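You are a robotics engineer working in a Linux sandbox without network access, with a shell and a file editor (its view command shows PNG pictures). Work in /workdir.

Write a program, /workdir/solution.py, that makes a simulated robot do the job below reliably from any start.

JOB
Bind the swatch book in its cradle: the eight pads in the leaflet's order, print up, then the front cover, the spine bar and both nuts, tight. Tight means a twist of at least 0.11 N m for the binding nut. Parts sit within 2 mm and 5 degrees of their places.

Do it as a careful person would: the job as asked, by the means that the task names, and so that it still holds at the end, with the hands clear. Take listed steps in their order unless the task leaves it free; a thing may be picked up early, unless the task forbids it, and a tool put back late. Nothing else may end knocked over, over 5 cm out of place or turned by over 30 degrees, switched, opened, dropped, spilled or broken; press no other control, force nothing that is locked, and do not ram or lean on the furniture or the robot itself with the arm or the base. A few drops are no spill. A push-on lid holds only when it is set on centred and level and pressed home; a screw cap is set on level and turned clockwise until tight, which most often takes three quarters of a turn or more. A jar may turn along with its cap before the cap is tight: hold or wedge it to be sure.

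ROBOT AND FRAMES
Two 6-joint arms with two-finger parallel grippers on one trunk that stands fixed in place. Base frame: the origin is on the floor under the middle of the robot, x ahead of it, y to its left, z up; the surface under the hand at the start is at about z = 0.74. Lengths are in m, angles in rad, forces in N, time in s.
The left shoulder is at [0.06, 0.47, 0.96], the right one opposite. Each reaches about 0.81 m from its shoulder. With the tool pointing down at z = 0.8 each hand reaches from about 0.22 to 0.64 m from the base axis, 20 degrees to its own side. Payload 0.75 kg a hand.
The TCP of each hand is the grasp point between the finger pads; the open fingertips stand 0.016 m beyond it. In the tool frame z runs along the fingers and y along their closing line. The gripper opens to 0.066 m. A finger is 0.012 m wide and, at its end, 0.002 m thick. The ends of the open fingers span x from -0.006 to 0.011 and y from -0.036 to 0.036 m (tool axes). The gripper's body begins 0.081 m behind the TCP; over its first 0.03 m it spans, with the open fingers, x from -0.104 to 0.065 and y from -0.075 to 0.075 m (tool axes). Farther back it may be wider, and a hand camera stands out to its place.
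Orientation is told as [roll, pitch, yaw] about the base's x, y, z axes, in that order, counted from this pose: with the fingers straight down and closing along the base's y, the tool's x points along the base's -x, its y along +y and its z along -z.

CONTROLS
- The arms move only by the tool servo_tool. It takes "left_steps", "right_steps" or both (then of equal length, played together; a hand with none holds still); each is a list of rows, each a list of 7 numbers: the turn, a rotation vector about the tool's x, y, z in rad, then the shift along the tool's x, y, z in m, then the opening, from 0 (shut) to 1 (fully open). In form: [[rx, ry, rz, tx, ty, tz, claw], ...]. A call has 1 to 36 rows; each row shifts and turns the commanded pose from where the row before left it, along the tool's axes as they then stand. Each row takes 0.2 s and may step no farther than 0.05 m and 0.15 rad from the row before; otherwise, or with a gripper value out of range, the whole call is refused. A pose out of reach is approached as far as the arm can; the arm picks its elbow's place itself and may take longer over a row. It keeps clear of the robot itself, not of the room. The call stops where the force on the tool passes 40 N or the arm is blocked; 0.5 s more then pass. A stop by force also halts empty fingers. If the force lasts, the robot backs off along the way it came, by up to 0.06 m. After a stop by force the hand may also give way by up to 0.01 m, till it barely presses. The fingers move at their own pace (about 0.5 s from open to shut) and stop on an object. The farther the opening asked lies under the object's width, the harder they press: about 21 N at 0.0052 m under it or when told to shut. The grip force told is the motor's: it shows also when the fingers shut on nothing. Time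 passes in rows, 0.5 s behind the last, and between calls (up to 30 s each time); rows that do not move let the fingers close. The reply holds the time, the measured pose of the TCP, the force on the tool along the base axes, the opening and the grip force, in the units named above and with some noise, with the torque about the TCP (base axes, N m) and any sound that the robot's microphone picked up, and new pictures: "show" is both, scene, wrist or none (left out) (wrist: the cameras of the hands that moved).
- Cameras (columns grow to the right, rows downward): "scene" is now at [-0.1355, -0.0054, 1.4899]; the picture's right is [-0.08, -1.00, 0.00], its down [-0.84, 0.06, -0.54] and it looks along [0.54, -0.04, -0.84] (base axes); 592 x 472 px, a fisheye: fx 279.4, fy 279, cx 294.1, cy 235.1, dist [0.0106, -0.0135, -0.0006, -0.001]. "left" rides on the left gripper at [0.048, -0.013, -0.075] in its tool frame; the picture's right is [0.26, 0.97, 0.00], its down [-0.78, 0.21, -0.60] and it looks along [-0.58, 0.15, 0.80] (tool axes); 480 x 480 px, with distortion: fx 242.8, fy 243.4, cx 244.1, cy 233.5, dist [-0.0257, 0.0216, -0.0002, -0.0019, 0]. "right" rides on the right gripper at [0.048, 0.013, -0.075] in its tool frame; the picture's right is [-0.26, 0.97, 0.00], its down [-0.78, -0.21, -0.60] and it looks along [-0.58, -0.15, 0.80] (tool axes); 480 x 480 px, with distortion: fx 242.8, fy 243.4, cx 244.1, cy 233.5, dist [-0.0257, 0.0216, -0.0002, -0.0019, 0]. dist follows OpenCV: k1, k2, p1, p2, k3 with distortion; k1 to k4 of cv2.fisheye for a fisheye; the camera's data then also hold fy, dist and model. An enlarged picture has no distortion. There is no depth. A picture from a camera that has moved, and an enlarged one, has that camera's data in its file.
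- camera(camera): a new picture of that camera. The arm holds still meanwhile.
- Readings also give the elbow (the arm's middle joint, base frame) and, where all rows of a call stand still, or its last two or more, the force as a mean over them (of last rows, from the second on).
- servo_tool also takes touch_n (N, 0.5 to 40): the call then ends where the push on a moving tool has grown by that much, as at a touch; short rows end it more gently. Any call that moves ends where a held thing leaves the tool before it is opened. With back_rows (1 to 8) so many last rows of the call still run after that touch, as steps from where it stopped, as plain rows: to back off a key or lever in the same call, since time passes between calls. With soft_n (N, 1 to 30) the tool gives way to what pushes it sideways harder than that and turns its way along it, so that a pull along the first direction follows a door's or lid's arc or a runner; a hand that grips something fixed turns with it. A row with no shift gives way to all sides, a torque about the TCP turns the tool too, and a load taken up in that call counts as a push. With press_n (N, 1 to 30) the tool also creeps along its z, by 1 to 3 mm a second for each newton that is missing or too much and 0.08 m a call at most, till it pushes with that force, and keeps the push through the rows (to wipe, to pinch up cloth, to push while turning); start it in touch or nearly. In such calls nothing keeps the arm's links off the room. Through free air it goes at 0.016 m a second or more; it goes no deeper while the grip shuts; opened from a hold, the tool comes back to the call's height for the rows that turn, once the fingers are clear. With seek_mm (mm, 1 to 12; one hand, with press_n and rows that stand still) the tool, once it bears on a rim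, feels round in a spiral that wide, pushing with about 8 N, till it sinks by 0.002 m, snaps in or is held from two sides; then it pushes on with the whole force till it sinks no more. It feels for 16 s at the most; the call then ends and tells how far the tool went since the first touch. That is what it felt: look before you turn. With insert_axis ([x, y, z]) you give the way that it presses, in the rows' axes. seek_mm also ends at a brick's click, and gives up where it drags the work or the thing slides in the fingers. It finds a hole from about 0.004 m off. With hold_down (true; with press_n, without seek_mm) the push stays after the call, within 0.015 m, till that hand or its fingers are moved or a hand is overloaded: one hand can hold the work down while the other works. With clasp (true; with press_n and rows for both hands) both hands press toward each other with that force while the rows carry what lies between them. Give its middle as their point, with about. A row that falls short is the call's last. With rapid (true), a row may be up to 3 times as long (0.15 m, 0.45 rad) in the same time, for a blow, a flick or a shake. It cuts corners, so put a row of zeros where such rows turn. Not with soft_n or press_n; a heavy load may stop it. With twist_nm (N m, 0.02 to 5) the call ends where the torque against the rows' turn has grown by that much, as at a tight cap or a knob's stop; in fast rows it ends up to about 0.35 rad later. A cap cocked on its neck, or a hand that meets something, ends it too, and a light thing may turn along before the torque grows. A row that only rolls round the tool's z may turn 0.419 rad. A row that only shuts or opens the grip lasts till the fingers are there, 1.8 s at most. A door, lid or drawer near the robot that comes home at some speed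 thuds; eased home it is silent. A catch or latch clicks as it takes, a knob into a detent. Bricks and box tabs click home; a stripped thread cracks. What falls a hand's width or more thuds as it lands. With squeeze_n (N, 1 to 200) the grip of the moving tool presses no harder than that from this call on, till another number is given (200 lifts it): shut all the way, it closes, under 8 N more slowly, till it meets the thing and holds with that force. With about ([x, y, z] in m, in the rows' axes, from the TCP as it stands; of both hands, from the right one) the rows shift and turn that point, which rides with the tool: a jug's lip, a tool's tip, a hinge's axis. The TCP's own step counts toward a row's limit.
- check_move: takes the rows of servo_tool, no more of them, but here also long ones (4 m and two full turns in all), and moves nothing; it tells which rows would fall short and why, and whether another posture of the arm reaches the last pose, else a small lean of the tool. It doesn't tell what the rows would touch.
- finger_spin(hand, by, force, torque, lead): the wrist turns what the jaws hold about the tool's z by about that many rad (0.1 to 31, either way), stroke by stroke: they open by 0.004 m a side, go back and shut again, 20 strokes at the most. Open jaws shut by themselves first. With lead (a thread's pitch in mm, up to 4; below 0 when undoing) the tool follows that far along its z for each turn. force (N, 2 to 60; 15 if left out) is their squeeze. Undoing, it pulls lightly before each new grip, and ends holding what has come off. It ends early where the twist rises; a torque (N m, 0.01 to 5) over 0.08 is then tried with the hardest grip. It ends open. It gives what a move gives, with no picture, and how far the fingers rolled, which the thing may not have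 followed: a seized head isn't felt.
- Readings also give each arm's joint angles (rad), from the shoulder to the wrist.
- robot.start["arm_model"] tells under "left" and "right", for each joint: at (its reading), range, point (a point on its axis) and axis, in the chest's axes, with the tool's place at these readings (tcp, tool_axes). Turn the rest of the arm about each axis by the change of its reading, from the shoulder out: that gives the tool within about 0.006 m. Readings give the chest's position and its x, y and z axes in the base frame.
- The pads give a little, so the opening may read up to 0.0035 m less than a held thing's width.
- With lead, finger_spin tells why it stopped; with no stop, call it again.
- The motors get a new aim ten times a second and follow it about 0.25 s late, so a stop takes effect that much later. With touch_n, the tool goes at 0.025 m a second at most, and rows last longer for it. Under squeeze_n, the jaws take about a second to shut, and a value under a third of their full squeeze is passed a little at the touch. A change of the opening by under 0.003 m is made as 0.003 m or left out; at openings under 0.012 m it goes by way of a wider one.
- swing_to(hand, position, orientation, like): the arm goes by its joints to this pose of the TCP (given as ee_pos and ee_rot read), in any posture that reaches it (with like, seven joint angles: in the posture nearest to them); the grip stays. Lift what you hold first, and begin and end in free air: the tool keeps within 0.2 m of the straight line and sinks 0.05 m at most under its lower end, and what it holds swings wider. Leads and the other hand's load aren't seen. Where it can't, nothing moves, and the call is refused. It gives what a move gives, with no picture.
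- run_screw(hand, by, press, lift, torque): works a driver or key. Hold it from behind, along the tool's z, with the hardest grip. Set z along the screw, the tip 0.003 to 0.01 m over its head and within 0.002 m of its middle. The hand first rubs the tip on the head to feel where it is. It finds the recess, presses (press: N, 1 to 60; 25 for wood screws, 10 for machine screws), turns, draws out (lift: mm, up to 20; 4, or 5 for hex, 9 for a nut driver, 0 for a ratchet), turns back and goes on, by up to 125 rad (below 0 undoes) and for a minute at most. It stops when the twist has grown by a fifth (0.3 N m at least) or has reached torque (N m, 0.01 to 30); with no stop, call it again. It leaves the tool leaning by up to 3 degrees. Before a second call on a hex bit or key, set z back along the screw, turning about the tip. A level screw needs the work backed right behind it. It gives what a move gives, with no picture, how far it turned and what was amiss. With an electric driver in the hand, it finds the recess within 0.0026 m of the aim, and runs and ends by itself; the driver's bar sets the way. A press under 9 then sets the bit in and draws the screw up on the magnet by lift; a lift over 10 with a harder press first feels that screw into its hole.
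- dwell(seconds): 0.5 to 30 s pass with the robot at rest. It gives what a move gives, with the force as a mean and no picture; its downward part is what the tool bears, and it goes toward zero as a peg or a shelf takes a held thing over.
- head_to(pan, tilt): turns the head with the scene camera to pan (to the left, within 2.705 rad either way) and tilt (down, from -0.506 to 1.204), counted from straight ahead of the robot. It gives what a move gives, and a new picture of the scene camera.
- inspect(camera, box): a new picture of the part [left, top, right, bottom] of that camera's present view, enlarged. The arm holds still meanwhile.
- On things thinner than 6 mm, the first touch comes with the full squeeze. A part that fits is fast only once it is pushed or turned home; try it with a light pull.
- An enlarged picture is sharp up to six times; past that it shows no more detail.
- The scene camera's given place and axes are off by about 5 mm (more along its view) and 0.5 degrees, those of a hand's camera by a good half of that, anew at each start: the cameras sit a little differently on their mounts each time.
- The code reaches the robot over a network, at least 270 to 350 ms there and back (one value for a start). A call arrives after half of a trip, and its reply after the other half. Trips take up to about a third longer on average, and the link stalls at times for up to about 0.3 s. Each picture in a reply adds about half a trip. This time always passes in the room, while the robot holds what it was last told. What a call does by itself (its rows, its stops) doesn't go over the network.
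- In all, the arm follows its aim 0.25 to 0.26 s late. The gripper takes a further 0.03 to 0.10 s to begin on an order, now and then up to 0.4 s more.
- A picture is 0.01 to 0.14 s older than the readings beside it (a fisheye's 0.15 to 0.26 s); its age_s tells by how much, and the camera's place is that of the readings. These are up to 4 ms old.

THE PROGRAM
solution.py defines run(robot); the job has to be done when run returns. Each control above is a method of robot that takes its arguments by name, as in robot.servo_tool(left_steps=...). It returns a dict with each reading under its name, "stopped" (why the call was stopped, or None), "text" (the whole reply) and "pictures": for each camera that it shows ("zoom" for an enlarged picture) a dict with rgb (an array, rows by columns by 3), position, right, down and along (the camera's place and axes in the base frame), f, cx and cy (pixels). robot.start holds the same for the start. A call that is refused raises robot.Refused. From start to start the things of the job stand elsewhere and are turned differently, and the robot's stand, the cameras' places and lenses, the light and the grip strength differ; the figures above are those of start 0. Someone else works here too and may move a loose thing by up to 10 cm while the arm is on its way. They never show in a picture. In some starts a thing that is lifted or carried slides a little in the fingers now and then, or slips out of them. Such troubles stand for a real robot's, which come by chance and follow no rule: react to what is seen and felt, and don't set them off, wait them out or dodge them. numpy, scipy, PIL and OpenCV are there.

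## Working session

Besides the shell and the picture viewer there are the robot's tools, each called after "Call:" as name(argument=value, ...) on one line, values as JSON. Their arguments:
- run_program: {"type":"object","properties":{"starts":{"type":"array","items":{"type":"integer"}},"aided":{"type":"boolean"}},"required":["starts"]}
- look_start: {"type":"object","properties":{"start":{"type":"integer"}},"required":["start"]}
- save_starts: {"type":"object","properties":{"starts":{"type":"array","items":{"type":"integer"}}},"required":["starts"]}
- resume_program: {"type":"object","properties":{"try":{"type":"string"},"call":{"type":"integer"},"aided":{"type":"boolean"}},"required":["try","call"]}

Start 0 reads:
time: 0.0
left_ee_pos: [0.35, 0.0362, 0.9882]
left_ee_rot: [0.014, 0.01, -0.005]
left_contact_force: [-1.3, 0.8, -1.1]
left_moment: [0.03, 0.03, -0.01]
left_width: 0.0659
left_finger_force: 0.0
left_joint angles: [0.981, 0.637, 0.0, 0.859, 0.002, 1.663, 0.976]
left_elbow: [0.1859, 0.2819, 1.1659]
right_ee_pos: [0.3131, -0.319, 1.0341]
right_ee_rot: [-0.005, 0.012, 0.002]
right_contact_force: [-0.3, 0.3, 0.1]
right_moment: [-0.01, 0.04, 0.03]
right_width: 0.0659
right_finger_force: 0.1
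right_joint angles: [0.536, -0.199, 0.0, 1.876, 0.002, 1.478, 0.534]
right_elbow: [0.059, -0.47, 1.2658]
chest position: [-0.0001, -0.0, 0.9599]
chest axes: [[1.0, 0.0, 0.0], [0.0, 1.0, 0.0], [0.0, 0.0, 1.0]]
head pan, tilt: [-0.077, 0.998]
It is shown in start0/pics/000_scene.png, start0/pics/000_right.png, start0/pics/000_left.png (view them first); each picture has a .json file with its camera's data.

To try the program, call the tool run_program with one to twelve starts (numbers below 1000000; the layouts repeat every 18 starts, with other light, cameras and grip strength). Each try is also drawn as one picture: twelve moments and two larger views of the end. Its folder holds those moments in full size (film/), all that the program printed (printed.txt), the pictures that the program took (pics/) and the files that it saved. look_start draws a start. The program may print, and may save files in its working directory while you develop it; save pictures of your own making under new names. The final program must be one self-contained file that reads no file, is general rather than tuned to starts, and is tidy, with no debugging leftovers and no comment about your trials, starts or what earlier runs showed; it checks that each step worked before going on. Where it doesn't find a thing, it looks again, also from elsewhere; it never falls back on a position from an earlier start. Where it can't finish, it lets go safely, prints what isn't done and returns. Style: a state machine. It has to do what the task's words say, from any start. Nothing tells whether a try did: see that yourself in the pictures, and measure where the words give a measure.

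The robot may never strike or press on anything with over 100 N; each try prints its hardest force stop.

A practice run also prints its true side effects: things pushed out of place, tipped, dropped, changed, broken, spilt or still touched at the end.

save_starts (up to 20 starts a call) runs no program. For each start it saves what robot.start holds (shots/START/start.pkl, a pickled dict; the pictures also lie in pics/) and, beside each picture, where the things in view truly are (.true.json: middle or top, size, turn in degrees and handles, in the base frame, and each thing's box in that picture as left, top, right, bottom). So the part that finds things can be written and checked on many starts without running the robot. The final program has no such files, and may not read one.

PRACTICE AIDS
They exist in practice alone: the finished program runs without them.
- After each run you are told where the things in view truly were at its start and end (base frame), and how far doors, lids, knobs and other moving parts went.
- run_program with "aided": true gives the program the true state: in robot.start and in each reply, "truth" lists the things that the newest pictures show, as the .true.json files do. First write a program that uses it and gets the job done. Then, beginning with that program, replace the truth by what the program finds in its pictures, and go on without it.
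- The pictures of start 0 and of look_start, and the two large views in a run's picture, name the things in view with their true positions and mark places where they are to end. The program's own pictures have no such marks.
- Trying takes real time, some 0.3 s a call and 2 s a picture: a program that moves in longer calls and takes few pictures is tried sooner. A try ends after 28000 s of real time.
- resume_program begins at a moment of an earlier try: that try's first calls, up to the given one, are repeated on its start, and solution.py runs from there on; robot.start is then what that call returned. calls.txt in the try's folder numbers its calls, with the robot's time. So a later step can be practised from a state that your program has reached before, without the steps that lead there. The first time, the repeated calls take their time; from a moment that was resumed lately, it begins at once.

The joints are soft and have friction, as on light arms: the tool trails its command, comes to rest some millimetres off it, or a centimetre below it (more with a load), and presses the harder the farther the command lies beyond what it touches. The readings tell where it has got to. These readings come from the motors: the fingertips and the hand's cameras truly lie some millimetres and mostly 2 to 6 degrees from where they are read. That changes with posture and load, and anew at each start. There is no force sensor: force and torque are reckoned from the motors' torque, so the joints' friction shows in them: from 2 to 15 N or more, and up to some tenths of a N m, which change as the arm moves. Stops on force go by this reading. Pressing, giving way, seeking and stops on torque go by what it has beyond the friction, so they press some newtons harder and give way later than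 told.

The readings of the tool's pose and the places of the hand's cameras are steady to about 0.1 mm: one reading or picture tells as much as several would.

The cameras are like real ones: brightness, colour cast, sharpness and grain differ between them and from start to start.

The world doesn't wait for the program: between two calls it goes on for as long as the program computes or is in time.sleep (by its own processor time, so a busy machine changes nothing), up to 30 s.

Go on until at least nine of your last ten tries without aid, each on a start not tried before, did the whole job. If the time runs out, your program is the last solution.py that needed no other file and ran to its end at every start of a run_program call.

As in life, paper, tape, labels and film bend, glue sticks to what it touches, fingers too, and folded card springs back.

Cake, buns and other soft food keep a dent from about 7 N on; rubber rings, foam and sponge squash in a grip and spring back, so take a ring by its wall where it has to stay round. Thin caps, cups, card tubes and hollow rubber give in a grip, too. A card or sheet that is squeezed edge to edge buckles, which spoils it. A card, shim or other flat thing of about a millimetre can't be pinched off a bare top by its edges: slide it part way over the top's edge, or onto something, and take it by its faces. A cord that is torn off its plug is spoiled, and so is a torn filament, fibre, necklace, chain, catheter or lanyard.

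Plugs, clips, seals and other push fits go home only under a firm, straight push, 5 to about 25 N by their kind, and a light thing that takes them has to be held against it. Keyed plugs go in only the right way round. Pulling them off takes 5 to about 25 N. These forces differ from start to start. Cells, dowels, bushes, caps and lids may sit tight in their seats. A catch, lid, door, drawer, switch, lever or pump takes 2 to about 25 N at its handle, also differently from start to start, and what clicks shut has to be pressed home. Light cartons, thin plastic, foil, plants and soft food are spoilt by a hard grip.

```bash
cd /workdir; ls -laR . | head -50; for f in start0/pics/*.json; do echo $f; cat $f; echo; done; nproc; free -g; python3 -c "import cv2, numpy, scipy, PIL; print(cv2.__version__, numpy.__version__, scipy.__version__, PIL.__version__)"
```

```text
.:
total 16
drwxr-xr-x  4 agent agent 4096 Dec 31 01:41 .
drwxr-xr-x 22 root  root  4096 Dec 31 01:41 ..
drwxr-xr-x  2 agent agent 4096 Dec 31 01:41 pics
drwxr-xr-x  3 agent agent 4096 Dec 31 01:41 start0

./pics:
total 8
drwxr-xr-x 2 agent agent 4096 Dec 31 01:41 .
drwxr-xr-x 4 agent agent 4096 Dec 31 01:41 ..

./start0:
total 12
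drwxr-xr-x 3 agent agent 4096 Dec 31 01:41 .
drwxr-xr-x 4 agent agent 4096 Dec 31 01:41 ..
drwxr-xr-x 2 agent agent 4096 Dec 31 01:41 pics

./start0/pics:
total 1072
drwxr-xr-x 2 agent agent   4096 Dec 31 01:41 .
drwxr-xr-x 3 agent agent   4096 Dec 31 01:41 ..
-rw-r--r-- 1 agent agent    278 Jan  1  1970 000_left.json
-rw-r--r-- 1 agent agent 369609 Jan  1  1970 000_left.png
-rw-r--r-- 1 agent agent    279 Jan  1  1970 000_right.json
-rw-r--r-- 1 agent agent 341018 Jan  1  1970 000_right.png
-rw-r--r-- 1 agent agent    276 Jan  1  1970 000_scene.json
-rw-r--r-- 1 agent agent 358036 Jan  1  1970 000_scene.png
start0/pics/000_left.json
{"position": [0.3021, 0.0218, 1.0637], "right": [-0.2513, 0.9677, 0.0174], "down": [0.7835, 0.1928, 0.5907], "along": [0.5683, 0.1621, -0.8067], "f": 242.8, "cx": 244.1, "cy": 233.5, "fy": 243.4, "dist": [-0.0257, 0.0216, -0.0002, -0.0019, 0], "model": "radial", "age_s": 0.122}
start0/pics/000_right.json
{"position": [0.2646, -0.3049, 1.1101], "right": [0.2546, 0.967, -0.0073], "down": [0.7834, -0.2018, 0.5879], "along": [0.5669, -0.1553, -0.809], "f": 242.8, "cx": 244.1, "cy": 233.5, "fy": 243.4, "dist": [-0.0257, 0.0216, -0.0002, -0.0019, 0], "model": "radial", "age_s": 0.128}
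start0/pics/000_scene.json
{"position": [-0.1355, -0.0054, 1.4899], "right": [-0.0759, -0.9971, 0.0], "down": [-0.838, 0.0638, -0.542], "along": [0.5404, -0.0411, -0.8404], "f": 279.4, "cx": 294.1, "cy": 235.1, "fy": 279.0, "dist": [0.0106, -0.0135, -0.0006, -0.001], "model": "fisheye", "age_s": 0.237}
2
               total        used        free      shared  buff/cache   available
Mem:               3           0           3           0           0           3
Swap:              0           0           0
4.12.0 2.3.5 1.16.1 12.3.0
```

View /workdir/start0/pics/000_scene.png

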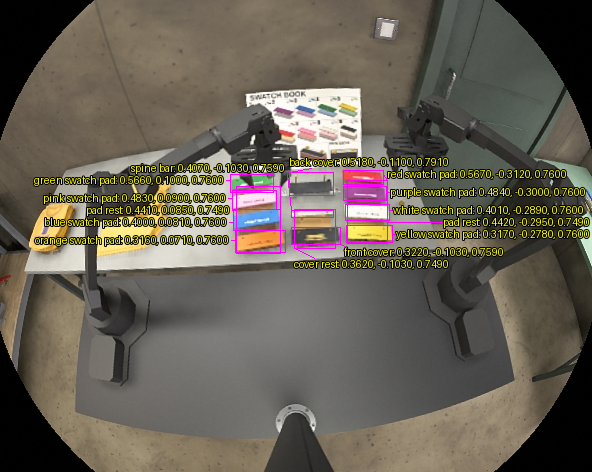

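View /workdir/start0/pics/000_right.png

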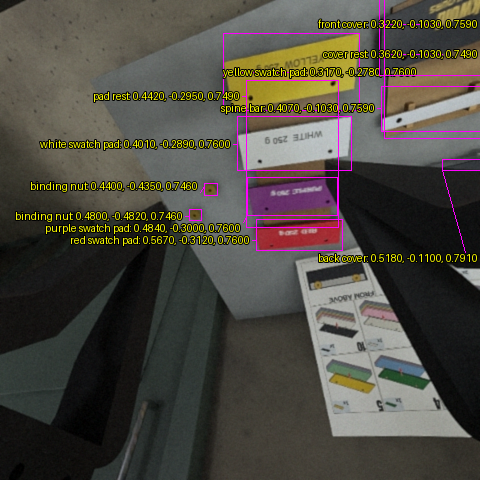

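View /workdir/start0/pics/000_left.png

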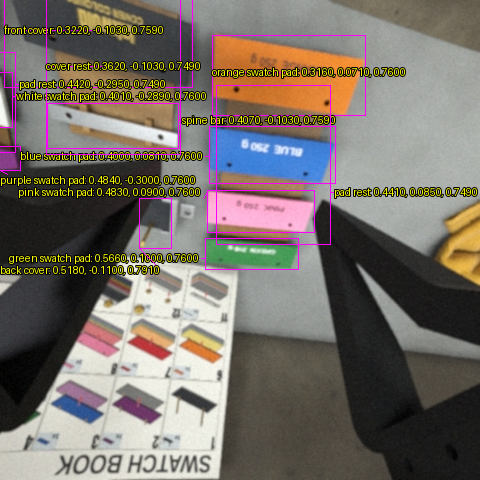

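Call:
save_starts(starts=[0,1,2,3,4,5,6,7,8,9,10,11,12,13,14,15,16,17])

```text
shots/0: start.pkl, pics/000_scene.true.json, pics/000_right.true.json, pics/000_left.true.json
shots/1: start.pkl, pics/000_scene.true.json, pics/000_right.true.json, pics/000_left.true.json
shots/2: start.pkl, pics/000_scene.true.json, pics/000_right.true.json, pics/000_left.true.json
shots/3: start.pkl, pics/000_scene.true.json, pics/000_right.true.json, pics/000_left.true.json
shots/4: start.pkl, pics/000_scene.true.json, pics/000_right.true.json, pics/000_left.true.json
shots/5: start.pkl, pics/000_scene.true.json, pics/000_right.true.json, pics/000_left.true.json
shots/6: start.pkl, pics/000_scene.true.json, pics/000_right.true.json, pics/000_left.true.json
shots/7: start.pkl, pics/000_scene.true.json, pics/000_right.true.json, pics/000_left.true.json
shots/8: start.pkl, pics/000_scene.true.json, pics/000_right.true.json, pics/000_left.true.json
shots/9: start.pkl, pics/000_scene.true.json, pics/000_right.true.json, pics/000_left.true.json
shots/10: start.pkl, pics/000_scene.true.json, pics/000_right.true.json, pics/000_left.true.json
shots/11: start.pkl, pics/000_scene.true.json, pics/000_right.true.json, pics/000_left.true.json
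shots/12: start.pkl, pics/000_scene.true.json, pics/000_right.true.json, pics/000_left.true.json
shots/13: start.pkl, pics/000_scene.true.json, pics/000_right.true.json, pics/000_left.true.json
shots/14: start.pkl, pics/000_scene.true.json, pics/000_right.true.json, pics/000_left.true.json
shots/15: start.pkl, pics/000_scene.true.json, pics/000_right.true.json, pics/000_left.true.json
shots/16: start.pkl, pics/000_scene.true.json, pics/000_right.true.json, pics/000_left.true.json
shots/17: start.pkl, pics/000_scene.true.json, pics/000_right.true.json, pics/000_left.true.json
```

```bash
cd /workdir; ls shots/0 shots/0/pics; cat shots/0/pics/000_scene.true.json; echo; cat shots/0/pics/000_right.true.json; echo; python3 -c "
import pickle
s=pickle.load(open('shots/0/start.pkl','rb'))
for k,v in s.items():
    if k=='pictures':
        for c,p in v.items(): print(c,{a:(b if a!='rgb' else b.shape) for a,b in p.items()})
    else: print(k,':',v)
"
```

```text
shots/0:
pics
start.pkl

shots/0/pics:
000_left.json
000_left.png
000_left.true.json
000_right.json
000_right.png
000_right.true.json
000_scene.json
000_scene.png
000_scene.true.json
{"time_s": 0.0, "things": [{"name": "purple swatch pad", "centre": [0.484, -0.3, 0.76], "size": [0.15, 0.052, 0.005], "yaw": -98.0, "tilt": 0, "foot_top_z": [0.758, 0.763], "box": [343, 186, 386, 200]}, {"name": "blue swatch pad", "centre": [0.4, 0.081, 0.76], "size": [0.15, 0.052, 0.005], "yaw": -84.0, "tilt": 0, "foot_top_z": [0.758, 0.763], "box": [233, 209, 280, 230]}, {"name": "green swatch pad", "centre": [0.566, 0.1, 0.76], "size": [0.15, 0.052, 0.005], "yaw": -84.0, "tilt": 0, "foot_top_z": [0.758, 0.763], "box": [230, 174, 273, 192]}, {"name": "yellow swatch pad", "centre": [0.317, -0.278, 0.76], "size": [0.15, 0.052, 0.005], "yaw":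 -98.0, "tilt": 0, "foot_top_z": [0.758, 0.763], "box": [346, 225, 392, 242]}, {"name": "orange swatch pad", "centre": [0.316, 0.071, 0.76], "size": [0.15, 0.052, 0.005], "yaw": -84.0, "tilt": 0, "foot_top_z": [0.758, 0.763], "box": [235, 230, 285, 252]}, {"name": "red swatch pad", "centre": [0.567, -0.312, 0.76], "size": [0.15, 0.052, 0.005], "yaw": -98.0, "tilt": 0, "foot_top_z": [0.758, 0.763], "box": [343, 170, 383, 184]}, {"name": "pink swatch pad", "centre": [0.483, 0.09, 0.76], "size": [0.15, 0.052, 0.005], "yaw": -84.0, "tilt": 0, "foot_top_z": [0.758, 0.763], "box": [232, 190, 276, 209]}, {"name": "white swatch pad", "centre": [0.401, -0.289, 0.76], "size": [0.15, 0.052, 0.005], "yaw": -98.0, "tilt": 0, "foot_top_z": [0.758, 0.763], "box": [345, 204, 389, 220]}, {"name": "front cover", "centre": [0.322, -0.103, 0.759], "size": [0.15, 0.052, 0.003], "yaw": -90.0, "tilt": 0, "foot_top_z": [0.758, 0.761], "box": [291, 227, 340, 244]}, {"name": "spine bar", "centre": [0.407, -0.103, 0.759], "size": [0.14, 0.016, 0.003], "yaw": -90.0, "tilt": 0, "foot_top_z": [0.758, 0.761], "box": [291, 210, 333, 217]}, {"name": "binding nut", "centre": [0.48, -0.482, 0.746], "size": [0.02, 0.02, 0.012], "yaw": -128.0, "tilt": 0, "foot_top_z": [0.74, 0.752]}, {"name": "binding nut", "centre": [0.44, -0.435, 0.746], "size": [0.02, 0.02, 0.012], "yaw": -95.0, "tilt": 0, "foot_top_z": [0.74, 0.752]}, {"name": "pad rest", "centre": [0.441, 0.085, 0.749], "size": [0.12, 0.296, 0.018], "yaw": -84.0, "tilt": 0, "foot_top_z": [0.74, 0.758], "box": [236, 186, 280, 253]}, {"name": "cover rest", "centre": [0.362, -0.103, 0.749], "size": [0.12, 0.14, 0.018], "yaw": -90.0, "tilt": 0, "foot_top_z": [0.74, 0.758], "box": [294, 209, 335, 248]}, {"name": "back cover", "centre": [0.518, -0.11, 0.791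], "size": [0.15, 0.052, 0.057], "yaw": -90.0, "tilt": 0, "foot_top_z": [0.762, 0.819], "box": [289, 172, 333, 195]}, {"name": "pad rest", "centre": [0.442, -0.295, 0.749], "size": [0.12, 0.296, 0.018], "yaw": -98.0, "tilt": 0, "foot_top_z": [0.74, 0.758], "box": [347, 180, 387, 243]}]}
{"time_s": 0.0, "things": [{"name": "purple swatch pad", "centre": [0.484, -0.3, 0.76], "size": [0.15, 0.052, 0.005], "yaw": -98.0, "tilt": 0, "foot_top_z": [0.758, 0.763], "box": [247, 177, 337, 215]}, {"name": "blue swatch pad", "centre": [0.4, 0.081, 0.76], "size": [0.15, 0.052, 0.005], "yaw": -84.0, "tilt": 0, "foot_top_z": [0.758, 0.763]}, {"name": "green swatch pad", "centre": [0.566, 0.1, 0.76], "size": [0.15, 0.052, 0.005], "yaw": -84.0, "tilt": 0, "foot_top_z": [0.758, 0.763]}, {"name": "yellow swatch pad", "centre": [0.317, -0.278, 0.76], "size": [0.15, 0.052, 0.005], "yaw": -98.0, "tilt": 0, "foot_top_z": [0.758, 0.763], "box": [223, 33, 359, 110]}, {"name": "orange swatch pad", "centre": [0.316, 0.071, 0.76], "size": [0.15, 0.052, 0.005], "yaw": -84.0, "tilt": 0, "foot_top_z": [0.758, 0.763]}, {"name": "red swatch pad", "centre": [0.567, -0.312, 0.76], "size": [0.15, 0.052, 0.005], "yaw": -98.0, "tilt": 0, "foot_top_z": [0.758, 0.763], "box": [256, 219, 342, 250]}, {"name": "pink swatch pad", "centre": [0.483, 0.09, 0.76], "size": [0.15, 0.052, 0.005], "yaw": -84.0, "tilt": 0, "foot_top_z": [0.758, 0.763]}, {"name": "white swatch pad", "centre": [0.401, -0.289, 0.76], "size": [0.15, 0.052, 0.005], "yaw": -98.0, "tilt": 0, "foot_top_z": [0.758, 0.763], "box": [237, 116, 351, 170]}, {"name": "front cover", "centre": [0.322, -0.103, 0.759], "size": [0.15, 0.052, 0.003], "yaw": -90.0, "tilt": 0, "foot_top_z": [0.758, 0.761], "box": [379, -24, 500, 75]}, {"name": "spine bar", "centre":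 [0.407, -0.103, 0.759], "size": [0.14, 0.016, 0.003], "yaw": -90.0, "tilt": 0, "foot_top_z": [0.758, 0.761], "box": [381, 86, 492, 131]}, {"name": "binding nut", "centre": [0.48, -0.482, 0.746], "size": [0.02, 0.02, 0.012], "yaw": -128.0, "tilt": 0, "foot_top_z": [0.74, 0.752], "box": [189, 209, 201, 220]}, {"name": "binding nut", "centre": [0.44, -0.435, 0.746], "size": [0.02, 0.02, 0.012], "yaw": -95.0, "tilt": 0, "foot_top_z": [0.74, 0.752], "box": [204, 183, 217, 195]}, {"name": "pad rest", "centre": [0.441, 0.085, 0.749], "size": [0.12, 0.296, 0.018], "yaw": -84.0, "tilt": 0, "foot_top_z": [0.74, 0.758]}, {"name": "cover rest", "centre": [0.362, -0.103, 0.749], "size": [0.12, 0.14, 0.018], "yaw": -90.0, "tilt": 0, "foot_top_z": [0.74, 0.758], "box": [384, -24, 500, 138]}, {"name": "back cover", "centre": [0.518, -0.11, 0.791], "size": [0.15, 0.052, 0.057], "yaw": -90.0, "tilt": 0, "foot_top_z": [0.762, 0.819], "box": [442, 159, 489, 170]}, {"name": "pad rest", "centre": [0.442, -0.295, 0.749], "size": [0.12, 0.296, 0.018], "yaw": -98.0, "tilt": 0, "foot_top_z": [0.74, 0.758], "box": [246, 80, 338, 227]}]}
stopped : None
text : time: 0.0
left_ee_pos: [0.35, 0.0362, 0.9882]
left_ee_rot: [0.014, 0.01, -0.005]
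left_contact_force: [-1.3, 0.8, -1.1]
left_moment: [0.03, 0.03, -0.01]
left_width: 0.0659
left_finger_force: 0.0
left_joint angles: [0.981, 0.637, 0.0, 0.859, 0.002, 1.663, 0.976]
left_elbow: [0.1859, 0.2819, 1.1659]
right_ee_pos: [0.3131, -0.319, 1.0341]
right_ee_rot: [-0.005, 0.012, 0.002]
right_contact_force: [-0.3, 0.3, 0.1]
right_moment: [-0.01, 0.04, 0.03]
right_width: 0.0659
right_finger_force: 0.1
right_joint angles: [0.536, -0.199, 0.0, 1.876, 0.002, 1.478, 0.534]
right_elbow: [0.059, -0.47, 1.2658]
chest position: [-0.0001, -0.0, 0.9599]
chest axes: [[1.0, 0.0, 0.0], [0.0, 1.0, 0.0], [0.0, 0.0, 1.0]]
head pan, tilt: [-0.077, 0.998]
time : 0.0
left_ee_pos : [0.35, 0.0362, 0.9882]
left_ee_rot : [0.014, 0.01, -0.005]
left_contact_force : [-1.3, 0.8, -1.1]
left_moment : [0.03, 0.03, -0.01]
left_width : 0.0659
left_finger_force : 0.0
left_joint angles : [0.981, 0.637, 0.0, 0.859, 0.002, 1.663, 0.976]
left_elbow : [0.1859, 0.2819, 1.1659]
right_ee_pos : [0.3131, -0.319, 1.0341]
right_ee_rot : [-0.005, 0.012, 0.002]
right_contact_force : [-0.3, 0.3, 0.1]
right_moment : [-0.01, 0.04, 0.03]
right_width : 0.0659
right_finger_force : 0.1
right_joint angles : [0.536, -0.199, 0.0, 1.876, 0.002, 1.478, 0.534]
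right_elbow : [0.059, -0.47, 1.2658]
chest position : [-0.0001, -0.0, 0.9599]
chest axes : [[1.0, 0.0, 0.0], [0.0, 1.0, 0.0], [0.0, 0.0, 1.0]]
head pan, tilt : [-0.077, 0.998]
scene {'position': array([-0.1355, -0.0054,  1.4899]), 'right': array([-0.0759, -0.9971,  0.    ]), 'down': array([-0.838 ,  0.0638, -0.542 ]), 'along': array([ 0.5404, -0.0411, -0.8404]), 'f': 279.4, 'cx': 294.1, 'cy': 235.1, 'fy': 279.0, 'dist': array([ 0.0106, -0.0135, -0.0006, -0.001 ]), 'model': 'fisheye', 'age_s': 0.237, 'rgb': (472, 592, 3)}
right {'position': array([ 0.2646, -0.3049,  1.1101]), 'right': array([ 0.2546,  0.967 , -0.0073]), 'down': array([ 0.7834, -0.2018,  0.5879]), 'along': array([ 0.5669, -0.1553, -0.809 ]), 'f': 242.8, 'cx': 244.1, 'cy': 233.5, 'fy': 243.4, 'dist': array([-0.0257,  0.0216, -0.0002, -0.0019,  0.    ]), 'model': 'radial', 'age_s': 0.128, 'rgb': (480, 480, 3)}
left {'position': array([0.3021, 0.0218, 1.0637]), 'right': array([-0.2513,  0.9677,  0.0174]), 'down': array([0.7835, 0.1928, 0.5907]), 'along': array([ 0.5683,  0.1621, -0.8067]), 'f': 242.8, 'cx': 244.1, 'cy': 233.5, 'fy': 243.4, 'dist': array([-0.0257,  0.0216, -0.0002, -0.0019,  0.    ]), 'model': 'radial', 'age_s': 0.122, 'rgb': (480, 480, 3)}
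arm_model : {'left': {'at': [0.98105, 0.63774, 0.0, 0.8587, 0.00192, 1.66347, 0.97599], 'range': [[-3.05433, 3.05433], [-1.81514, 1.22173], [0.0, 0.0], [0.03491, 3.10669], [-3.05433, 3.05433], [-1.8326, 2.19911], [-3.05433, 3.05433]], 'point': [[0.06, 0.47, -0.0481], [0.06, 0.47, 0.0], [0.06, 0.47, 0.0], [0.1859, 0.2818, 0.2056], [0.2968, 0.116, 0.2205], [0.3523, 0.0332, 0.2279], [0.3511, 0.0346, 0.1232]], 'axis': [[0.0, 0.0, -1.0], [0.8311, 0.5561, 0.0], [0.0, 0.0, 0.0], [0.8311, 0.5561, 0.0], [-0.5546, 0.8288, -0.0744], [0.8312, 0.556, -0.0018], [0.0117, -0.0141, 0.9998]], 'slides': [False, False, False, False, False, False, False], 'tcp': [0.35, 0.036, 0.0282], 'tool_axes': [[-0.9999, 0.0045, 0.0109], [0.0046, 0.9999, 0.0141], [-0.0109, 0.0141, -0.9998]]}, 'right': {'at': [0.53651, -0.19862, 0.0, 1.87553, 0.00262, 1.47847, 0.53372], 'range': [[-3.05433, 3.05433], [-1.81514, 1.22173], [0.0, 0.0], [0.03491, 3.10669], [-3.05433, 3.05433], [-1.8326, 2.19911], [-3.05433, 3.05433]], 'point': [[0.06, -0.47, -0.048], [0.06, -0.47, 0.0], [0.06, -0.47, 0.0], [0.0593, -0.4704, 0.3059], [0.2303, -0.3687, 0.2847], [0.3157, -0.3179, 0.2741], [0.3143, -0.3184, 0.1693]], 'axis': [[0.0, 0.0, 1.0], [-0.5112, 0.8595, 0.0], [0.0, 0.0, 0.0], [-0.5112, 0.8595, 0.0], [0.8547, 0.5083, -0.1059], [-0.5109, 0.8596, 0.0026], [-0.0131, -0.0048, -0.9999]], 'slides': [False, False, False, False, False, False, False], 'tcp': [0.3132, -0.3189, 0.0743], 'tool_axes': [[-0.9999, -0.0017, 0.0124], [-0.0018, 1.0, -0.0048], [-0.0123, -0.0048, -0.9999]]}}
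```

```bash
cd /workdir; mkdir -p tmp; python3 -c "
import cv2, numpy as np
ims=[]
for i in range(18):
    im=cv2.imread(f'shots/{i}/pics/000_scene.png')
    im=im[60:290,130:470]
    im=cv2.resize(im,None,fx=1.6,fy=1.6,interpolation=cv2.INTER_CUBIC)
    cv2.putText(im,str(i),(5,25),0,0.9,(0,255,255),2)
    ims.append(im)
for k in range(2):
    cv2.imwrite(f'tmp/m{k}.png',np.vstack([np.hstack(ims[k*9+j*3:k*9+j*3+3]) for j in range(3)]))
"
```

```text
(no output)
```

View /workdir/tmp/m0.png

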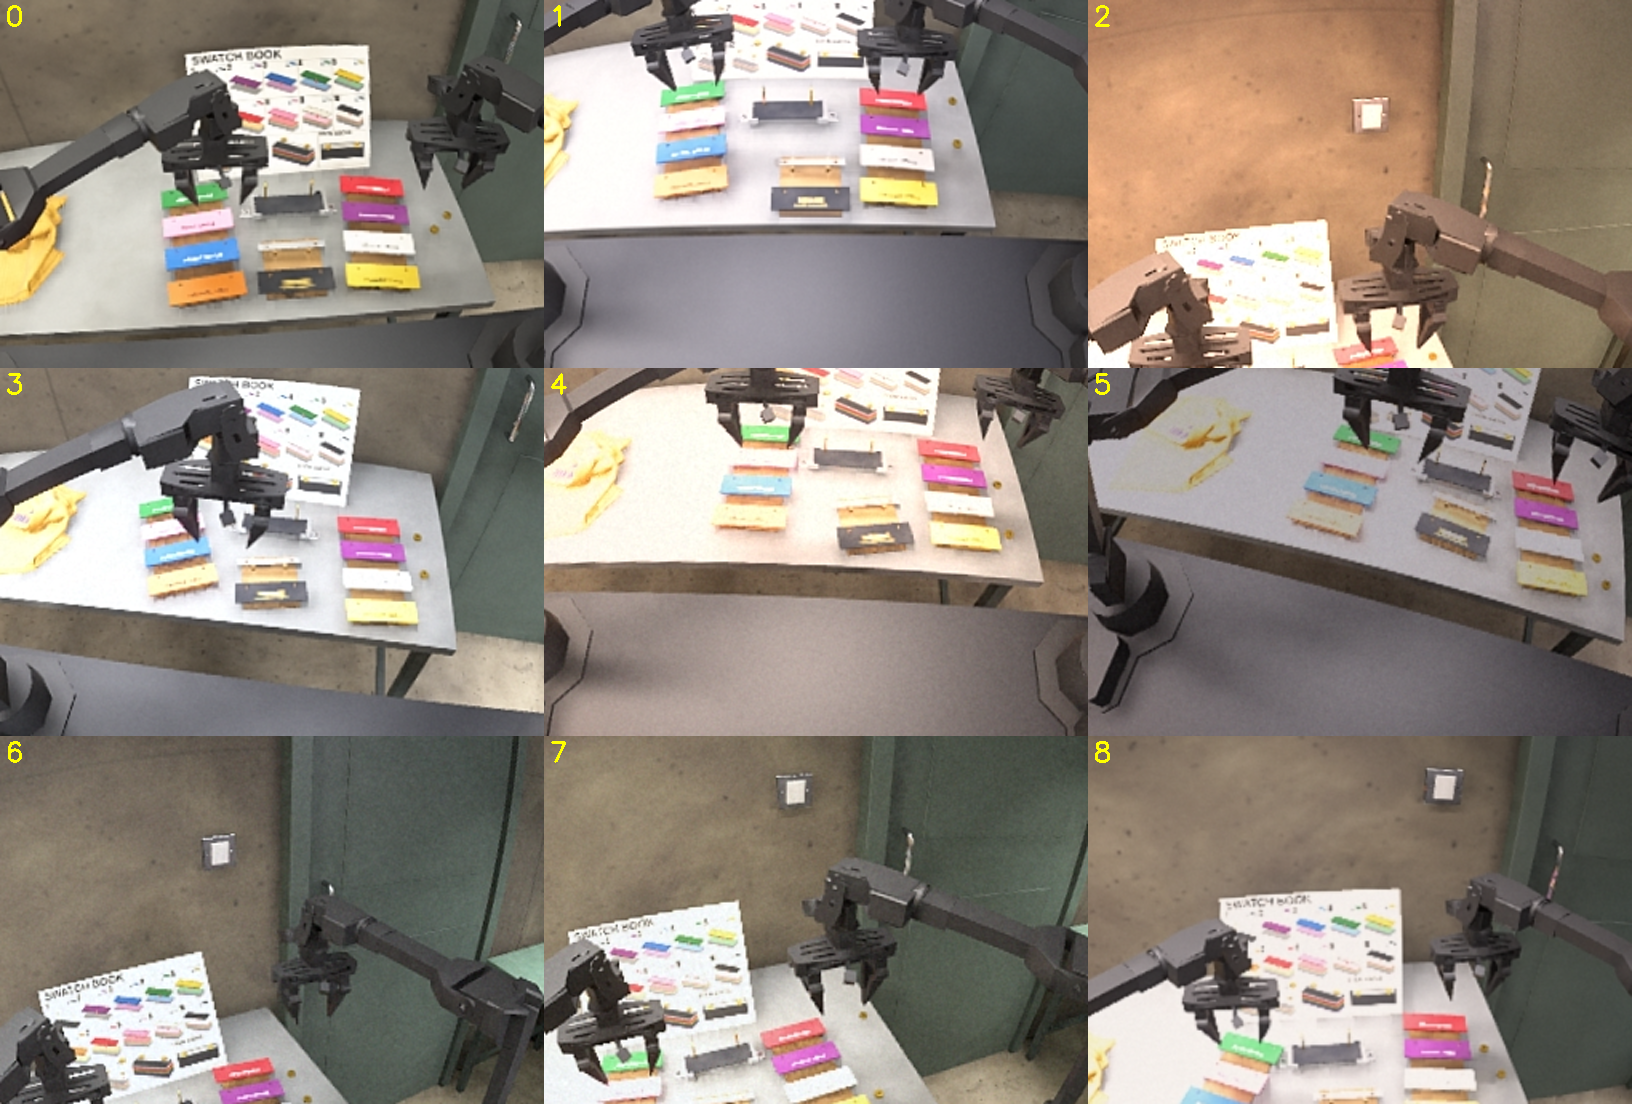

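View /workdir/tmp/m1.png

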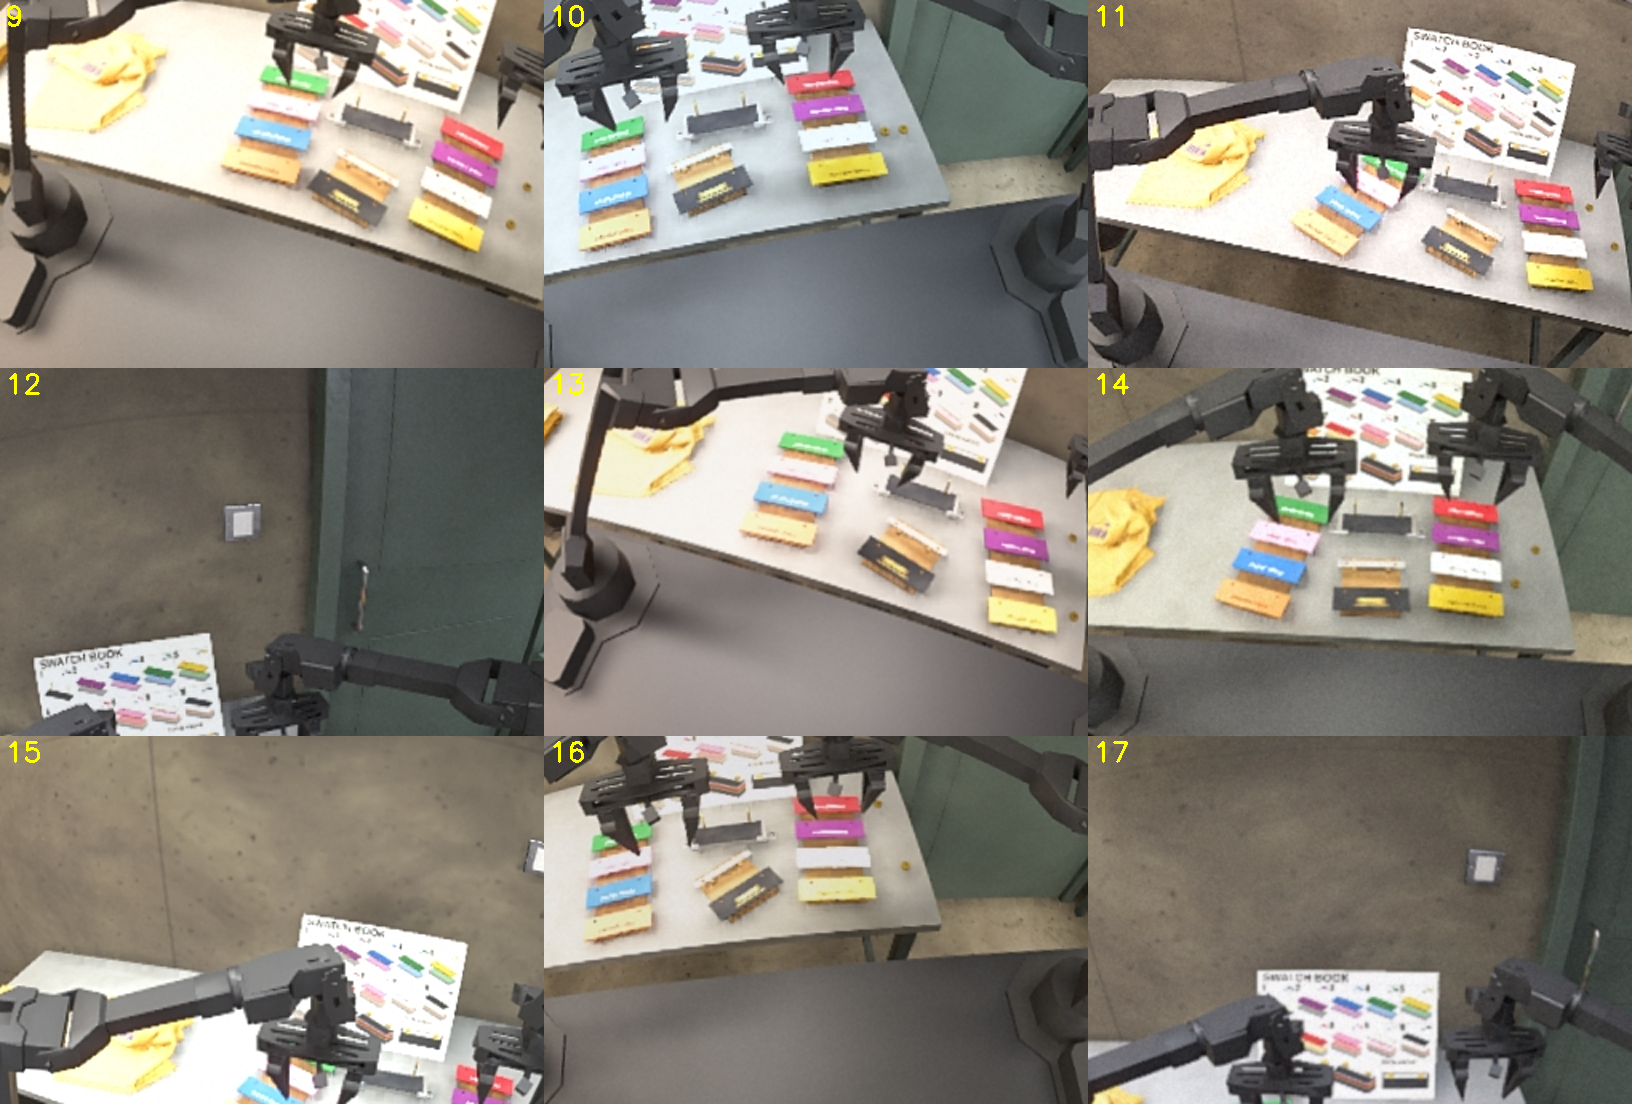

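```bash
cd /workdir; python3 -c "
import json,pickle,numpy as np
for i in range(18):
    t=json.load(open(f'shots/{i}/pics/000_scene.true.json'))['things']
    s=pickle.load(open(f'shots/{i}/start.pkl','rb'))
    print(i, 'L',s['left_ee_pos'],'R',s['right_ee_pos'], s['head pan, tilt'], s['scene']['position'], s['chest position'])
    print('   ',' | '.join(f\"{x['name'].replace(' swatch pad','')} {x['centre'][0]:.3f},{x['centre'][1]:.3f},{x['centre'][2]:.3f},{x['yaw']:.0f}\" for x in t if x['name'] in ('pad rest','cover rest','back cover','binding nut','red swatch pad','green swatch pad','spine bar')))
"
```

```text
Traceback (most recent call last):
  File "<string>", line 6, in <module>
    print(i, 'L',s['left_ee_pos'],'R',s['right_ee_pos'], s['head pan, tilt'], s['scene']['position'], s['chest position'])
                                                                              ~^^^^^^^^^
KeyError: 'scene'
```

Call:
look_start(start=1)

```text
time: 0.0
left_ee_pos: [0.3782, 0.1758, 0.9983]
left_ee_rot: [0.011, 0.014, -0.001]
left_contact_force: [1.2, -0.5, -0.1]
left_moment: [-0.01, 0.01, 0.04]
left_width: 0.0659
left_finger_force: 0.0
left_joint angles: [0.747, 0.276, 0.0, 1.41, 0.002, 1.473, 0.744]
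left_elbow: [0.162, 0.376, 1.232]
right_ee_pos: [0.3882, -0.1506, 0.9687]
right_ee_rot: [-0.012, 0.011, 0.005]
right_contact_force: [-0.4, 0.5, 1.2]
right_moment: [-0.02, 0.0, 0.04]
right_width: 0.0659
right_finger_force: 0.0
right_joint angles: [0.771, 0.374, 0.0, 1.363, -0.002, 1.422, 0.766]
right_elbow: [0.1779, -0.355, 1.2179]
chest position: [0.0001, -0.0, 0.9599]
chest axes: [[1.0, 0.0004, 0.0], [-0.0004, 1.0, 0.0], [0.0, 0.0, 1.0]]
head pan, tilt: [0.007, 1.201]
pictures: runs/002_start1/pics/000_scene.png, runs/002_start1/pics/000_right.png, runs/002_start1/pics/000_left.png
```

```bash
cd /workdir; python3 -c "
import json,pickle,numpy as np
for i in range(18):
    t=json.load(open(f'shots/{i}/pics/000_scene.true.json'))['things']
    s=pickle.load(open(f'shots/{i}/start.pkl','rb'))
    print(i, 'L',s['left_ee_pos'],'R',s['right_ee_pos'], s['head pan, tilt'], s['pictures']['scene']['position'], s['chest position'], s['pictures']['scene']['f'], s['pictures']['left']['f'],s['pictures']['right']['f'])
    print('   ',' | '.join(f\"{x['name'].replace(' swatch pad','')} {x['centre'][0]:.3f},{x['centre'][1]:.3f},{x['centre'][2]:.3f},{x['yaw']:.0f}\" for x in t if x['name'] in ('pad rest','cover rest','back cover','binding nut','red swatch pad','green swatch pad','spine bar')))
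"
```

```text
0 L [0.35, 0.0362, 0.9882] R [0.3131, -0.319, 1.0341] [-0.077, 0.998] [-0.1355 -0.0054  1.4899] [-0.0001, -0.0, 0.9599] 279.4 242.8 242.8
    green 0.566,0.100,0.760,-84 | red 0.567,-0.312,0.760,-98 | spine bar 0.407,-0.103,0.759,-90 | binding nut 0.480,-0.482,0.746,-128 | binding nut 0.440,-0.435,0.746,-95 | pad rest 0.441,0.085,0.749,-84 | cover rest 0.362,-0.103,0.749,-90 | back cover 0.518,-0.110,0.791,-90 | pad rest 0.442,-0.295,0.749,-98
1 L [0.3782, 0.1758, 0.9983] R [0.3882, -0.1506, 0.9687] [0.007, 1.201] [-1.4980e-01  3.0000e-04  1.4769e+00] [0.0001, -0.0, 0.9599] 279.4 242.8 242.8
    green 0.587,0.262,0.760,-83 | red 0.562,-0.193,0.760,-93 | spine bar 0.378,-0.008,0.759,-90 | binding nut 0.448,-0.327,0.746,112 | binding nut 0.580,-0.340,0.746,101 | pad rest 0.436,-0.186,0.749,-93 | cover rest 0.333,-0.008,0.749,-90 | pad rest 0.462,0.246,0.749,-83 | back cover 0.518,0.040,0.791,-90
2 L [0.267, 0.11, 1.0678] R [0.3158, -0.1586, 1.0865] [-0.182, 0.63] [-0.1181 -0.0164  1.5202] [-0.0001, -0.0001, 0.96] 279.4 242.8 242.8
    green 0.627,0.307,0.760,-85 | red 0.622,-0.183,0.760,-83 | spine bar 0.480,0.091,0.759,-105 | binding nut 0.483,-0.313,0.746,104 | binding nut 0.582,-0.341,0.746,117 | cover rest 0.437,0.103,0.749,-105 | pad rest 0.497,-0.197,0.749,-83 | back cover 0.568,0.040,0.791,-90 | pad rest 0.502,0.297,0.749,-85
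3 L [0.2649, 0.1164, 1.0702] R [0.3417, -0.6954, 0.9661] [0.14, 1.044] [-0.1374  0.0098  1.4839] [-0.0, 0.0, 0.9601] 279.4 242.8 242.8
    green 0.661,0.362,0.760,-67 | red 0.656,-0.133,0.760,-84 | spine bar 0.504,0.088,0.759,-79 | cover rest 0.460,0.080,0.749,-79
4 L [0.3438, 0.0786, 1.02] R [0.4301, -0.3092, 0.9971] [0.038, 1.201] [-0.1498  0.0022  1.4769] [0.0001, -0.0001, 0.9601] 279.4 242.8 242.8
    green 0.648,0.124,0.760,-93 | red 0.631,-0.300,0.760,-90 | spine bar 0.446,-0.099,0.759,-80 | binding nut 0.405,-0.412,0.746,97 | binding nut 0.548,-0.412,0.746,74 | pad rest 0.505,-0.301,0.749,-90 | cover rest 0.401,-0.107,0.749,-80 | pad rest 0.522,0.131,0.749,-93 | back cover 0.568,-0.060,0.791,-90
5 L [0.2743, 0.0894, 1.0867] R [0.314, -0.162, 1.0748] [0.291, 1.192] [-0.1516  0.0166  1.4773] [0.0, -0.0, 0.96] 279.4 242.8 242.8
    green 0.622,0.209,0.760,-94 | red 0.623,-0.209,0.760,-82 | spine bar 0.493,-0.039,0.759,-97 | binding nut 0.411,-0.376,0.746,95 | binding nut 0.474,-0.351,0.746,112 | cover rest 0.449,-0.034,0.749,-97 | pad rest 0.498,-0.227,0.749,-82 | pad rest 0.496,0.218,0.749,-94 | back cover 0.568,-0.010,0.791,-90
6 L [0.3474, 0.0581, 1.0308] R [0.4249, -0.3964, 1.0619] [-0.435, 0.625] [-0.1249 -0.0381  1.5205] [-0.0001, 0.0, 0.9601] 279.4 242.8 242.8
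    green 0.619,0.196,0.760,-62 | red 0.641,-0.341,0.760,-99 | spine bar 0.446,-0.091,0.759,-78 | binding nut 0.491,-0.444,0.746,60 | binding nut 0.587,-0.451,0.746,-156 | cover rest 0.402,-0.100,0.749,-78 | pad rest 0.508,0.138,0.749,-62 | pad rest 0.517,-0.321,0.749,-99 | back cover 0.568,-0.110,0.791,-90
7 L [0.3406, 0.0911, 1.0282] R [0.3388, -0.2437, 1.0718] [-0.339, 0.744] [-0.1261 -0.0286  1.5101] [-0.0001, -0.0001, 0.9601] 279.4 242.8 242.8
    green 0.624,0.141,0.760,-98 | red 0.595,-0.246,0.760,-88 | spine bar 0.454,-0.040,0.759,-97 | binding nut 0.371,-0.365,0.746,69 | binding nut 0.610,-0.436,0.746,108 | cover rest 0.409,-0.035,0.749,-97 | pad rest 0.499,0.159,0.749,-98 | pad rest 0.469,-0.251,0.749,-88 | back cover 0.568,-0.060,0.791,-90
8 L [0.3943, 0.1345, 0.9684] R [0.4359, -0.2627, 1.0008] [-0.098, 0.777] [-0.1232 -0.0082  1.5072] [-0.0001, -0.0001, 0.96] 279.4 242.8 242.8
    green 0.552,0.161,0.760,-113 | red 0.592,-0.270,0.760,-99 | spine bar 0.406,-0.048,0.759,-92 | binding nut 0.431,-0.389,0.746,-83 | binding nut 0.510,-0.371,0.746,97 | pad rest 0.436,0.211,0.749,-113 | pad rest 0.467,-0.250,0.749,-99 | back cover 0.518,-0.010,0.791,-90 | cover rest 0.361,-0.046,0.749,-92
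9 L [0.338, 0.1007, 0.9986] R [0.3008, -0.1862, 1.0804] [0.321, 1.201] [-0.1527  0.0181  1.4769] [-0.0001, -0.0, 0.9601] 279.4 242.8 242.8
    green 0.584,0.191,0.760,-89 | red 0.573,-0.227,0.760,-98 | spine bar 0.397,-0.015,0.759,-105 | binding nut 0.387,-0.334,0.746,117 | binding nut 0.503,-0.373,0.746,95 | cover rest 0.353,-0.003,0.749,-105 | pad rest 0.458,0.188,0.749,-89 | back cover 0.518,-0.010,0.791,-90 | pad rest 0.449,-0.209,0.749,-98
10 L [0.261, 0.1244, 1.0741] R [0.3366, -0.1035, 1.032] [-0.201, 1.201] [-0.151  -0.0115  1.4769] [-0.0, -0.0002, 0.9601] 279.4 242.8 242.8
    green 0.553,0.291,0.760,-87 | red 0.594,-0.185,0.760,-90 | spine bar 0.430,0.098,0.759,-76 | binding nut 0.432,-0.290,0.746,73 | binding nut 0.432,-0.332,0.746,-109 | pad rest 0.468,-0.185,0.749,-90 | cover rest 0.387,0.087,0.749,-76 | back cover 0.518,0.040,0.791,-90 | pad rest 0.427,0.284,0.749,-87
11 L [0.3383, 0.1005, 0.9989] R [0.4299, -0.295, 1.0148] [0.25, 1.012] [-0.1384  0.0175  1.489 ] [0.0001, -0.0001, 0.9602] 279.4 242.8 242.8
    green 0.645,0.118,0.760,-114 | red 0.677,-0.255,0.760,-82 | spine bar 0.517,-0.091,0.759,-111 | binding nut 0.565,-0.443,0.746,104 | binding nut 0.673,-0.383,0.746,-9 | pad rest 0.552,-0.272,0.749,-82 | pad rest 0.530,0.170,0.749,-114 | cover rest 0.475,-0.075,0.749,-111 | back cover 0.618,-0.060,0.791,-90
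12 L [0.3391, 0.0952, 0.9687] R [0.3711, -0.1904, 0.9934] [-0.276, 0.559] [-0.1179 -0.0252  1.5267] [-0.0001, 0.0001, 0.96] 279.4 242.8 242.8
    green 0.558,0.226,0.760,-89 | red 0.546,-0.196,0.760,-90 | spine bar 0.404,0.028,0.759,-90 | binding nut 0.351,-0.332,0.746,119 | binding nut 0.413,-0.317,0.746,-145 | cover rest 0.359,0.029,0.749,-90 | pad rest 0.420,-0.196,0.749,-90 | back cover 0.518,0.040,0.791,-90 | pad rest 0.432,0.222,0.749,-89
13 L [0.3462, 0.0658, 0.9676] R [0.4278, -0.28, 0.9997] [0.344, 1.201] [-0.1532  0.0193  1.4769] [0.0, 0.0, 0.9598] 279.4 242.8 242.8
    green 0.577,0.256,0.760,-86 | red 0.556,-0.222,0.760,-79 | spine bar 0.406,-0.026,0.759,-107 | binding nut 0.359,-0.394,0.746,82 | binding nut 0.569,-0.383,0.746,-2 | cover rest 0.362,-0.013,0.749,-107 | pad rest 0.433,-0.246,0.749,-79 | back cover 0.518,-0.010,0.791,-90 | pad rest 0.451,0.248,0.749,-86
14 L [0.2722, 0.0953, 1.055] R [0.3242, -0.1389, 1.0577] [0.07, 1.112] [-0.1433  0.0045  1.4822] [-0.0001, -0.0001, 0.9598] 279.4 242.8 242.8
    green 0.558,0.167,0.760,-105 | red 0.585,-0.212,0.760,-94 | spine bar 0.410,-0.001,0.759,-88 | binding nut 0.394,-0.309,0.746,-145 | cover rest 0.365,-0.003,0.749,-88 | pad rest 0.460,-0.203,0.749,-94 | pad rest 0.436,0.200,0.749,-105 | back cover 0.518,-0.010,0.791,-90
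15 L [0.2784, 0.0756, 1.0518] R [0.2989, -0.1888, 1.0819] [0.286, 0.686] [-0.1224  0.0249  1.5151] [0.0, 0.0001, 0.96] 279.4 242.8 242.8
    green 0.658,0.143,0.760,-109 | red 0.677,-0.296,0.760,-99 | spine bar 0.514,-0.081,0.759,-88 | binding nut 0.421,-0.416,0.746,88 | cover rest 0.469,-0.083,0.749,-88 | pad rest 0.539,0.184,0.749,-109 | pad rest 0.553,-0.277,0.749,-99
16 L [0.2599, 0.1272, 1.0718] R [0.3359, -0.104, 1.026] [-0.105, 1.201] [-0.1501 -0.0061  1.4769] [0.0, 0.0, 0.9598] 279.4 242.8 242.8
    green 0.615,0.345,0.760,-85 | red 0.637,-0.137,0.760,-93 | spine bar 0.468,0.101,0.759,-57 | binding nut 0.446,-0.282,0.746,-138 | binding nut 0.644,-0.261,0.746,53 | pad rest 0.512,-0.131,0.749,-93 | cover rest 0.430,0.077,0.749,-57 | back cover 0.568,0.090,0.791,-90 | pad rest 0.490,0.334,0.749,-85
17 L [0.3389, 0.0975, 0.9935] R [0.3649, -0.2029, 1.0376] [0.0, 0.623] [-1.1650e-01 -1.0000e-04  1.5208e+00] [0.0001, 0.0001, 0.96] 279.4 242.8 242.8
    green 0.575,0.210,0.760,-82 | red 0.551,-0.224,0.760,-84 | spine bar 0.429,-0.015,0.759,-75 | binding nut 0.442,-0.364,0.746,67 | cover rest 0.385,-0.027,0.749,-75 | pad rest 0.450,0.192,0.749,-82 | pad rest 0.425,-0.236,0.749,-84 | back cover 0.518,-0.010,0.791,-90
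```

View /workdir/runs/002_start1/pics/000_left.png

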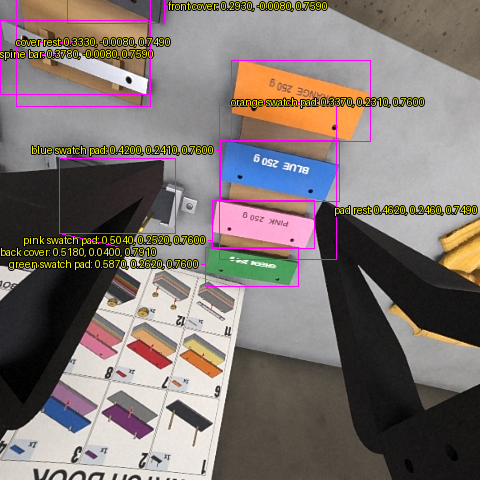

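```bash
cd /workdir; cat > solution.py <<'EOF'
import numpy as np, pickle
def run(robot):
    print(robot.start.keys())
    print(robot.start.get('truth'))
    r=robot.swing_to(hand='left',position=[0.30,0.40,1.0],orientation=[0,0,0])
    print(r['text'])
    r=robot.swing_to(hand='right',position=[0.30,-0.5,1.0],orientation=[0,0,0])
    r=robot.head_to(pan=-0.1,tilt=0.9)
    print(r['text'])
    p=r['pictures']['scene']
    def proj(X):
        d=np.array(X)-p['position']; x,y,z=d@p['right'],d@p['down'],d@p['along']
        rr=np.hypot(x,y); th=np.arctan2(rr,z)
        return p['cx']+p['f']*th*x/rr, p['cy']+p['f']*th*y/rr
    for X,h in (([0.72,-0.1,0.9],70),([0.72,-0.02,0.93],35),([0.72,-0.2,0.93],35),([0.68,-0.02,0.8],35),([0.68,-0.2,0.8],35),([0.518,-0.11,0.78],35),([0.362,-0.103,0.76],35),([0.44,0.085,0.76],50),([0.46,-0.46,0.75],30),([0.44,-0.11,0.76],100)):
        u,v=proj(X)
        q=robot.inspect(camera='scene',box=[int(u-h),int(v-h),int(u+h),int(v+h)])
        print({k:(v if k!='rgb' else v.shape) for k,v in q['pictures']['zoom'].items()})
    print(q['text'])
    print(q.keys())
EOF
```

```text
(no output)
```

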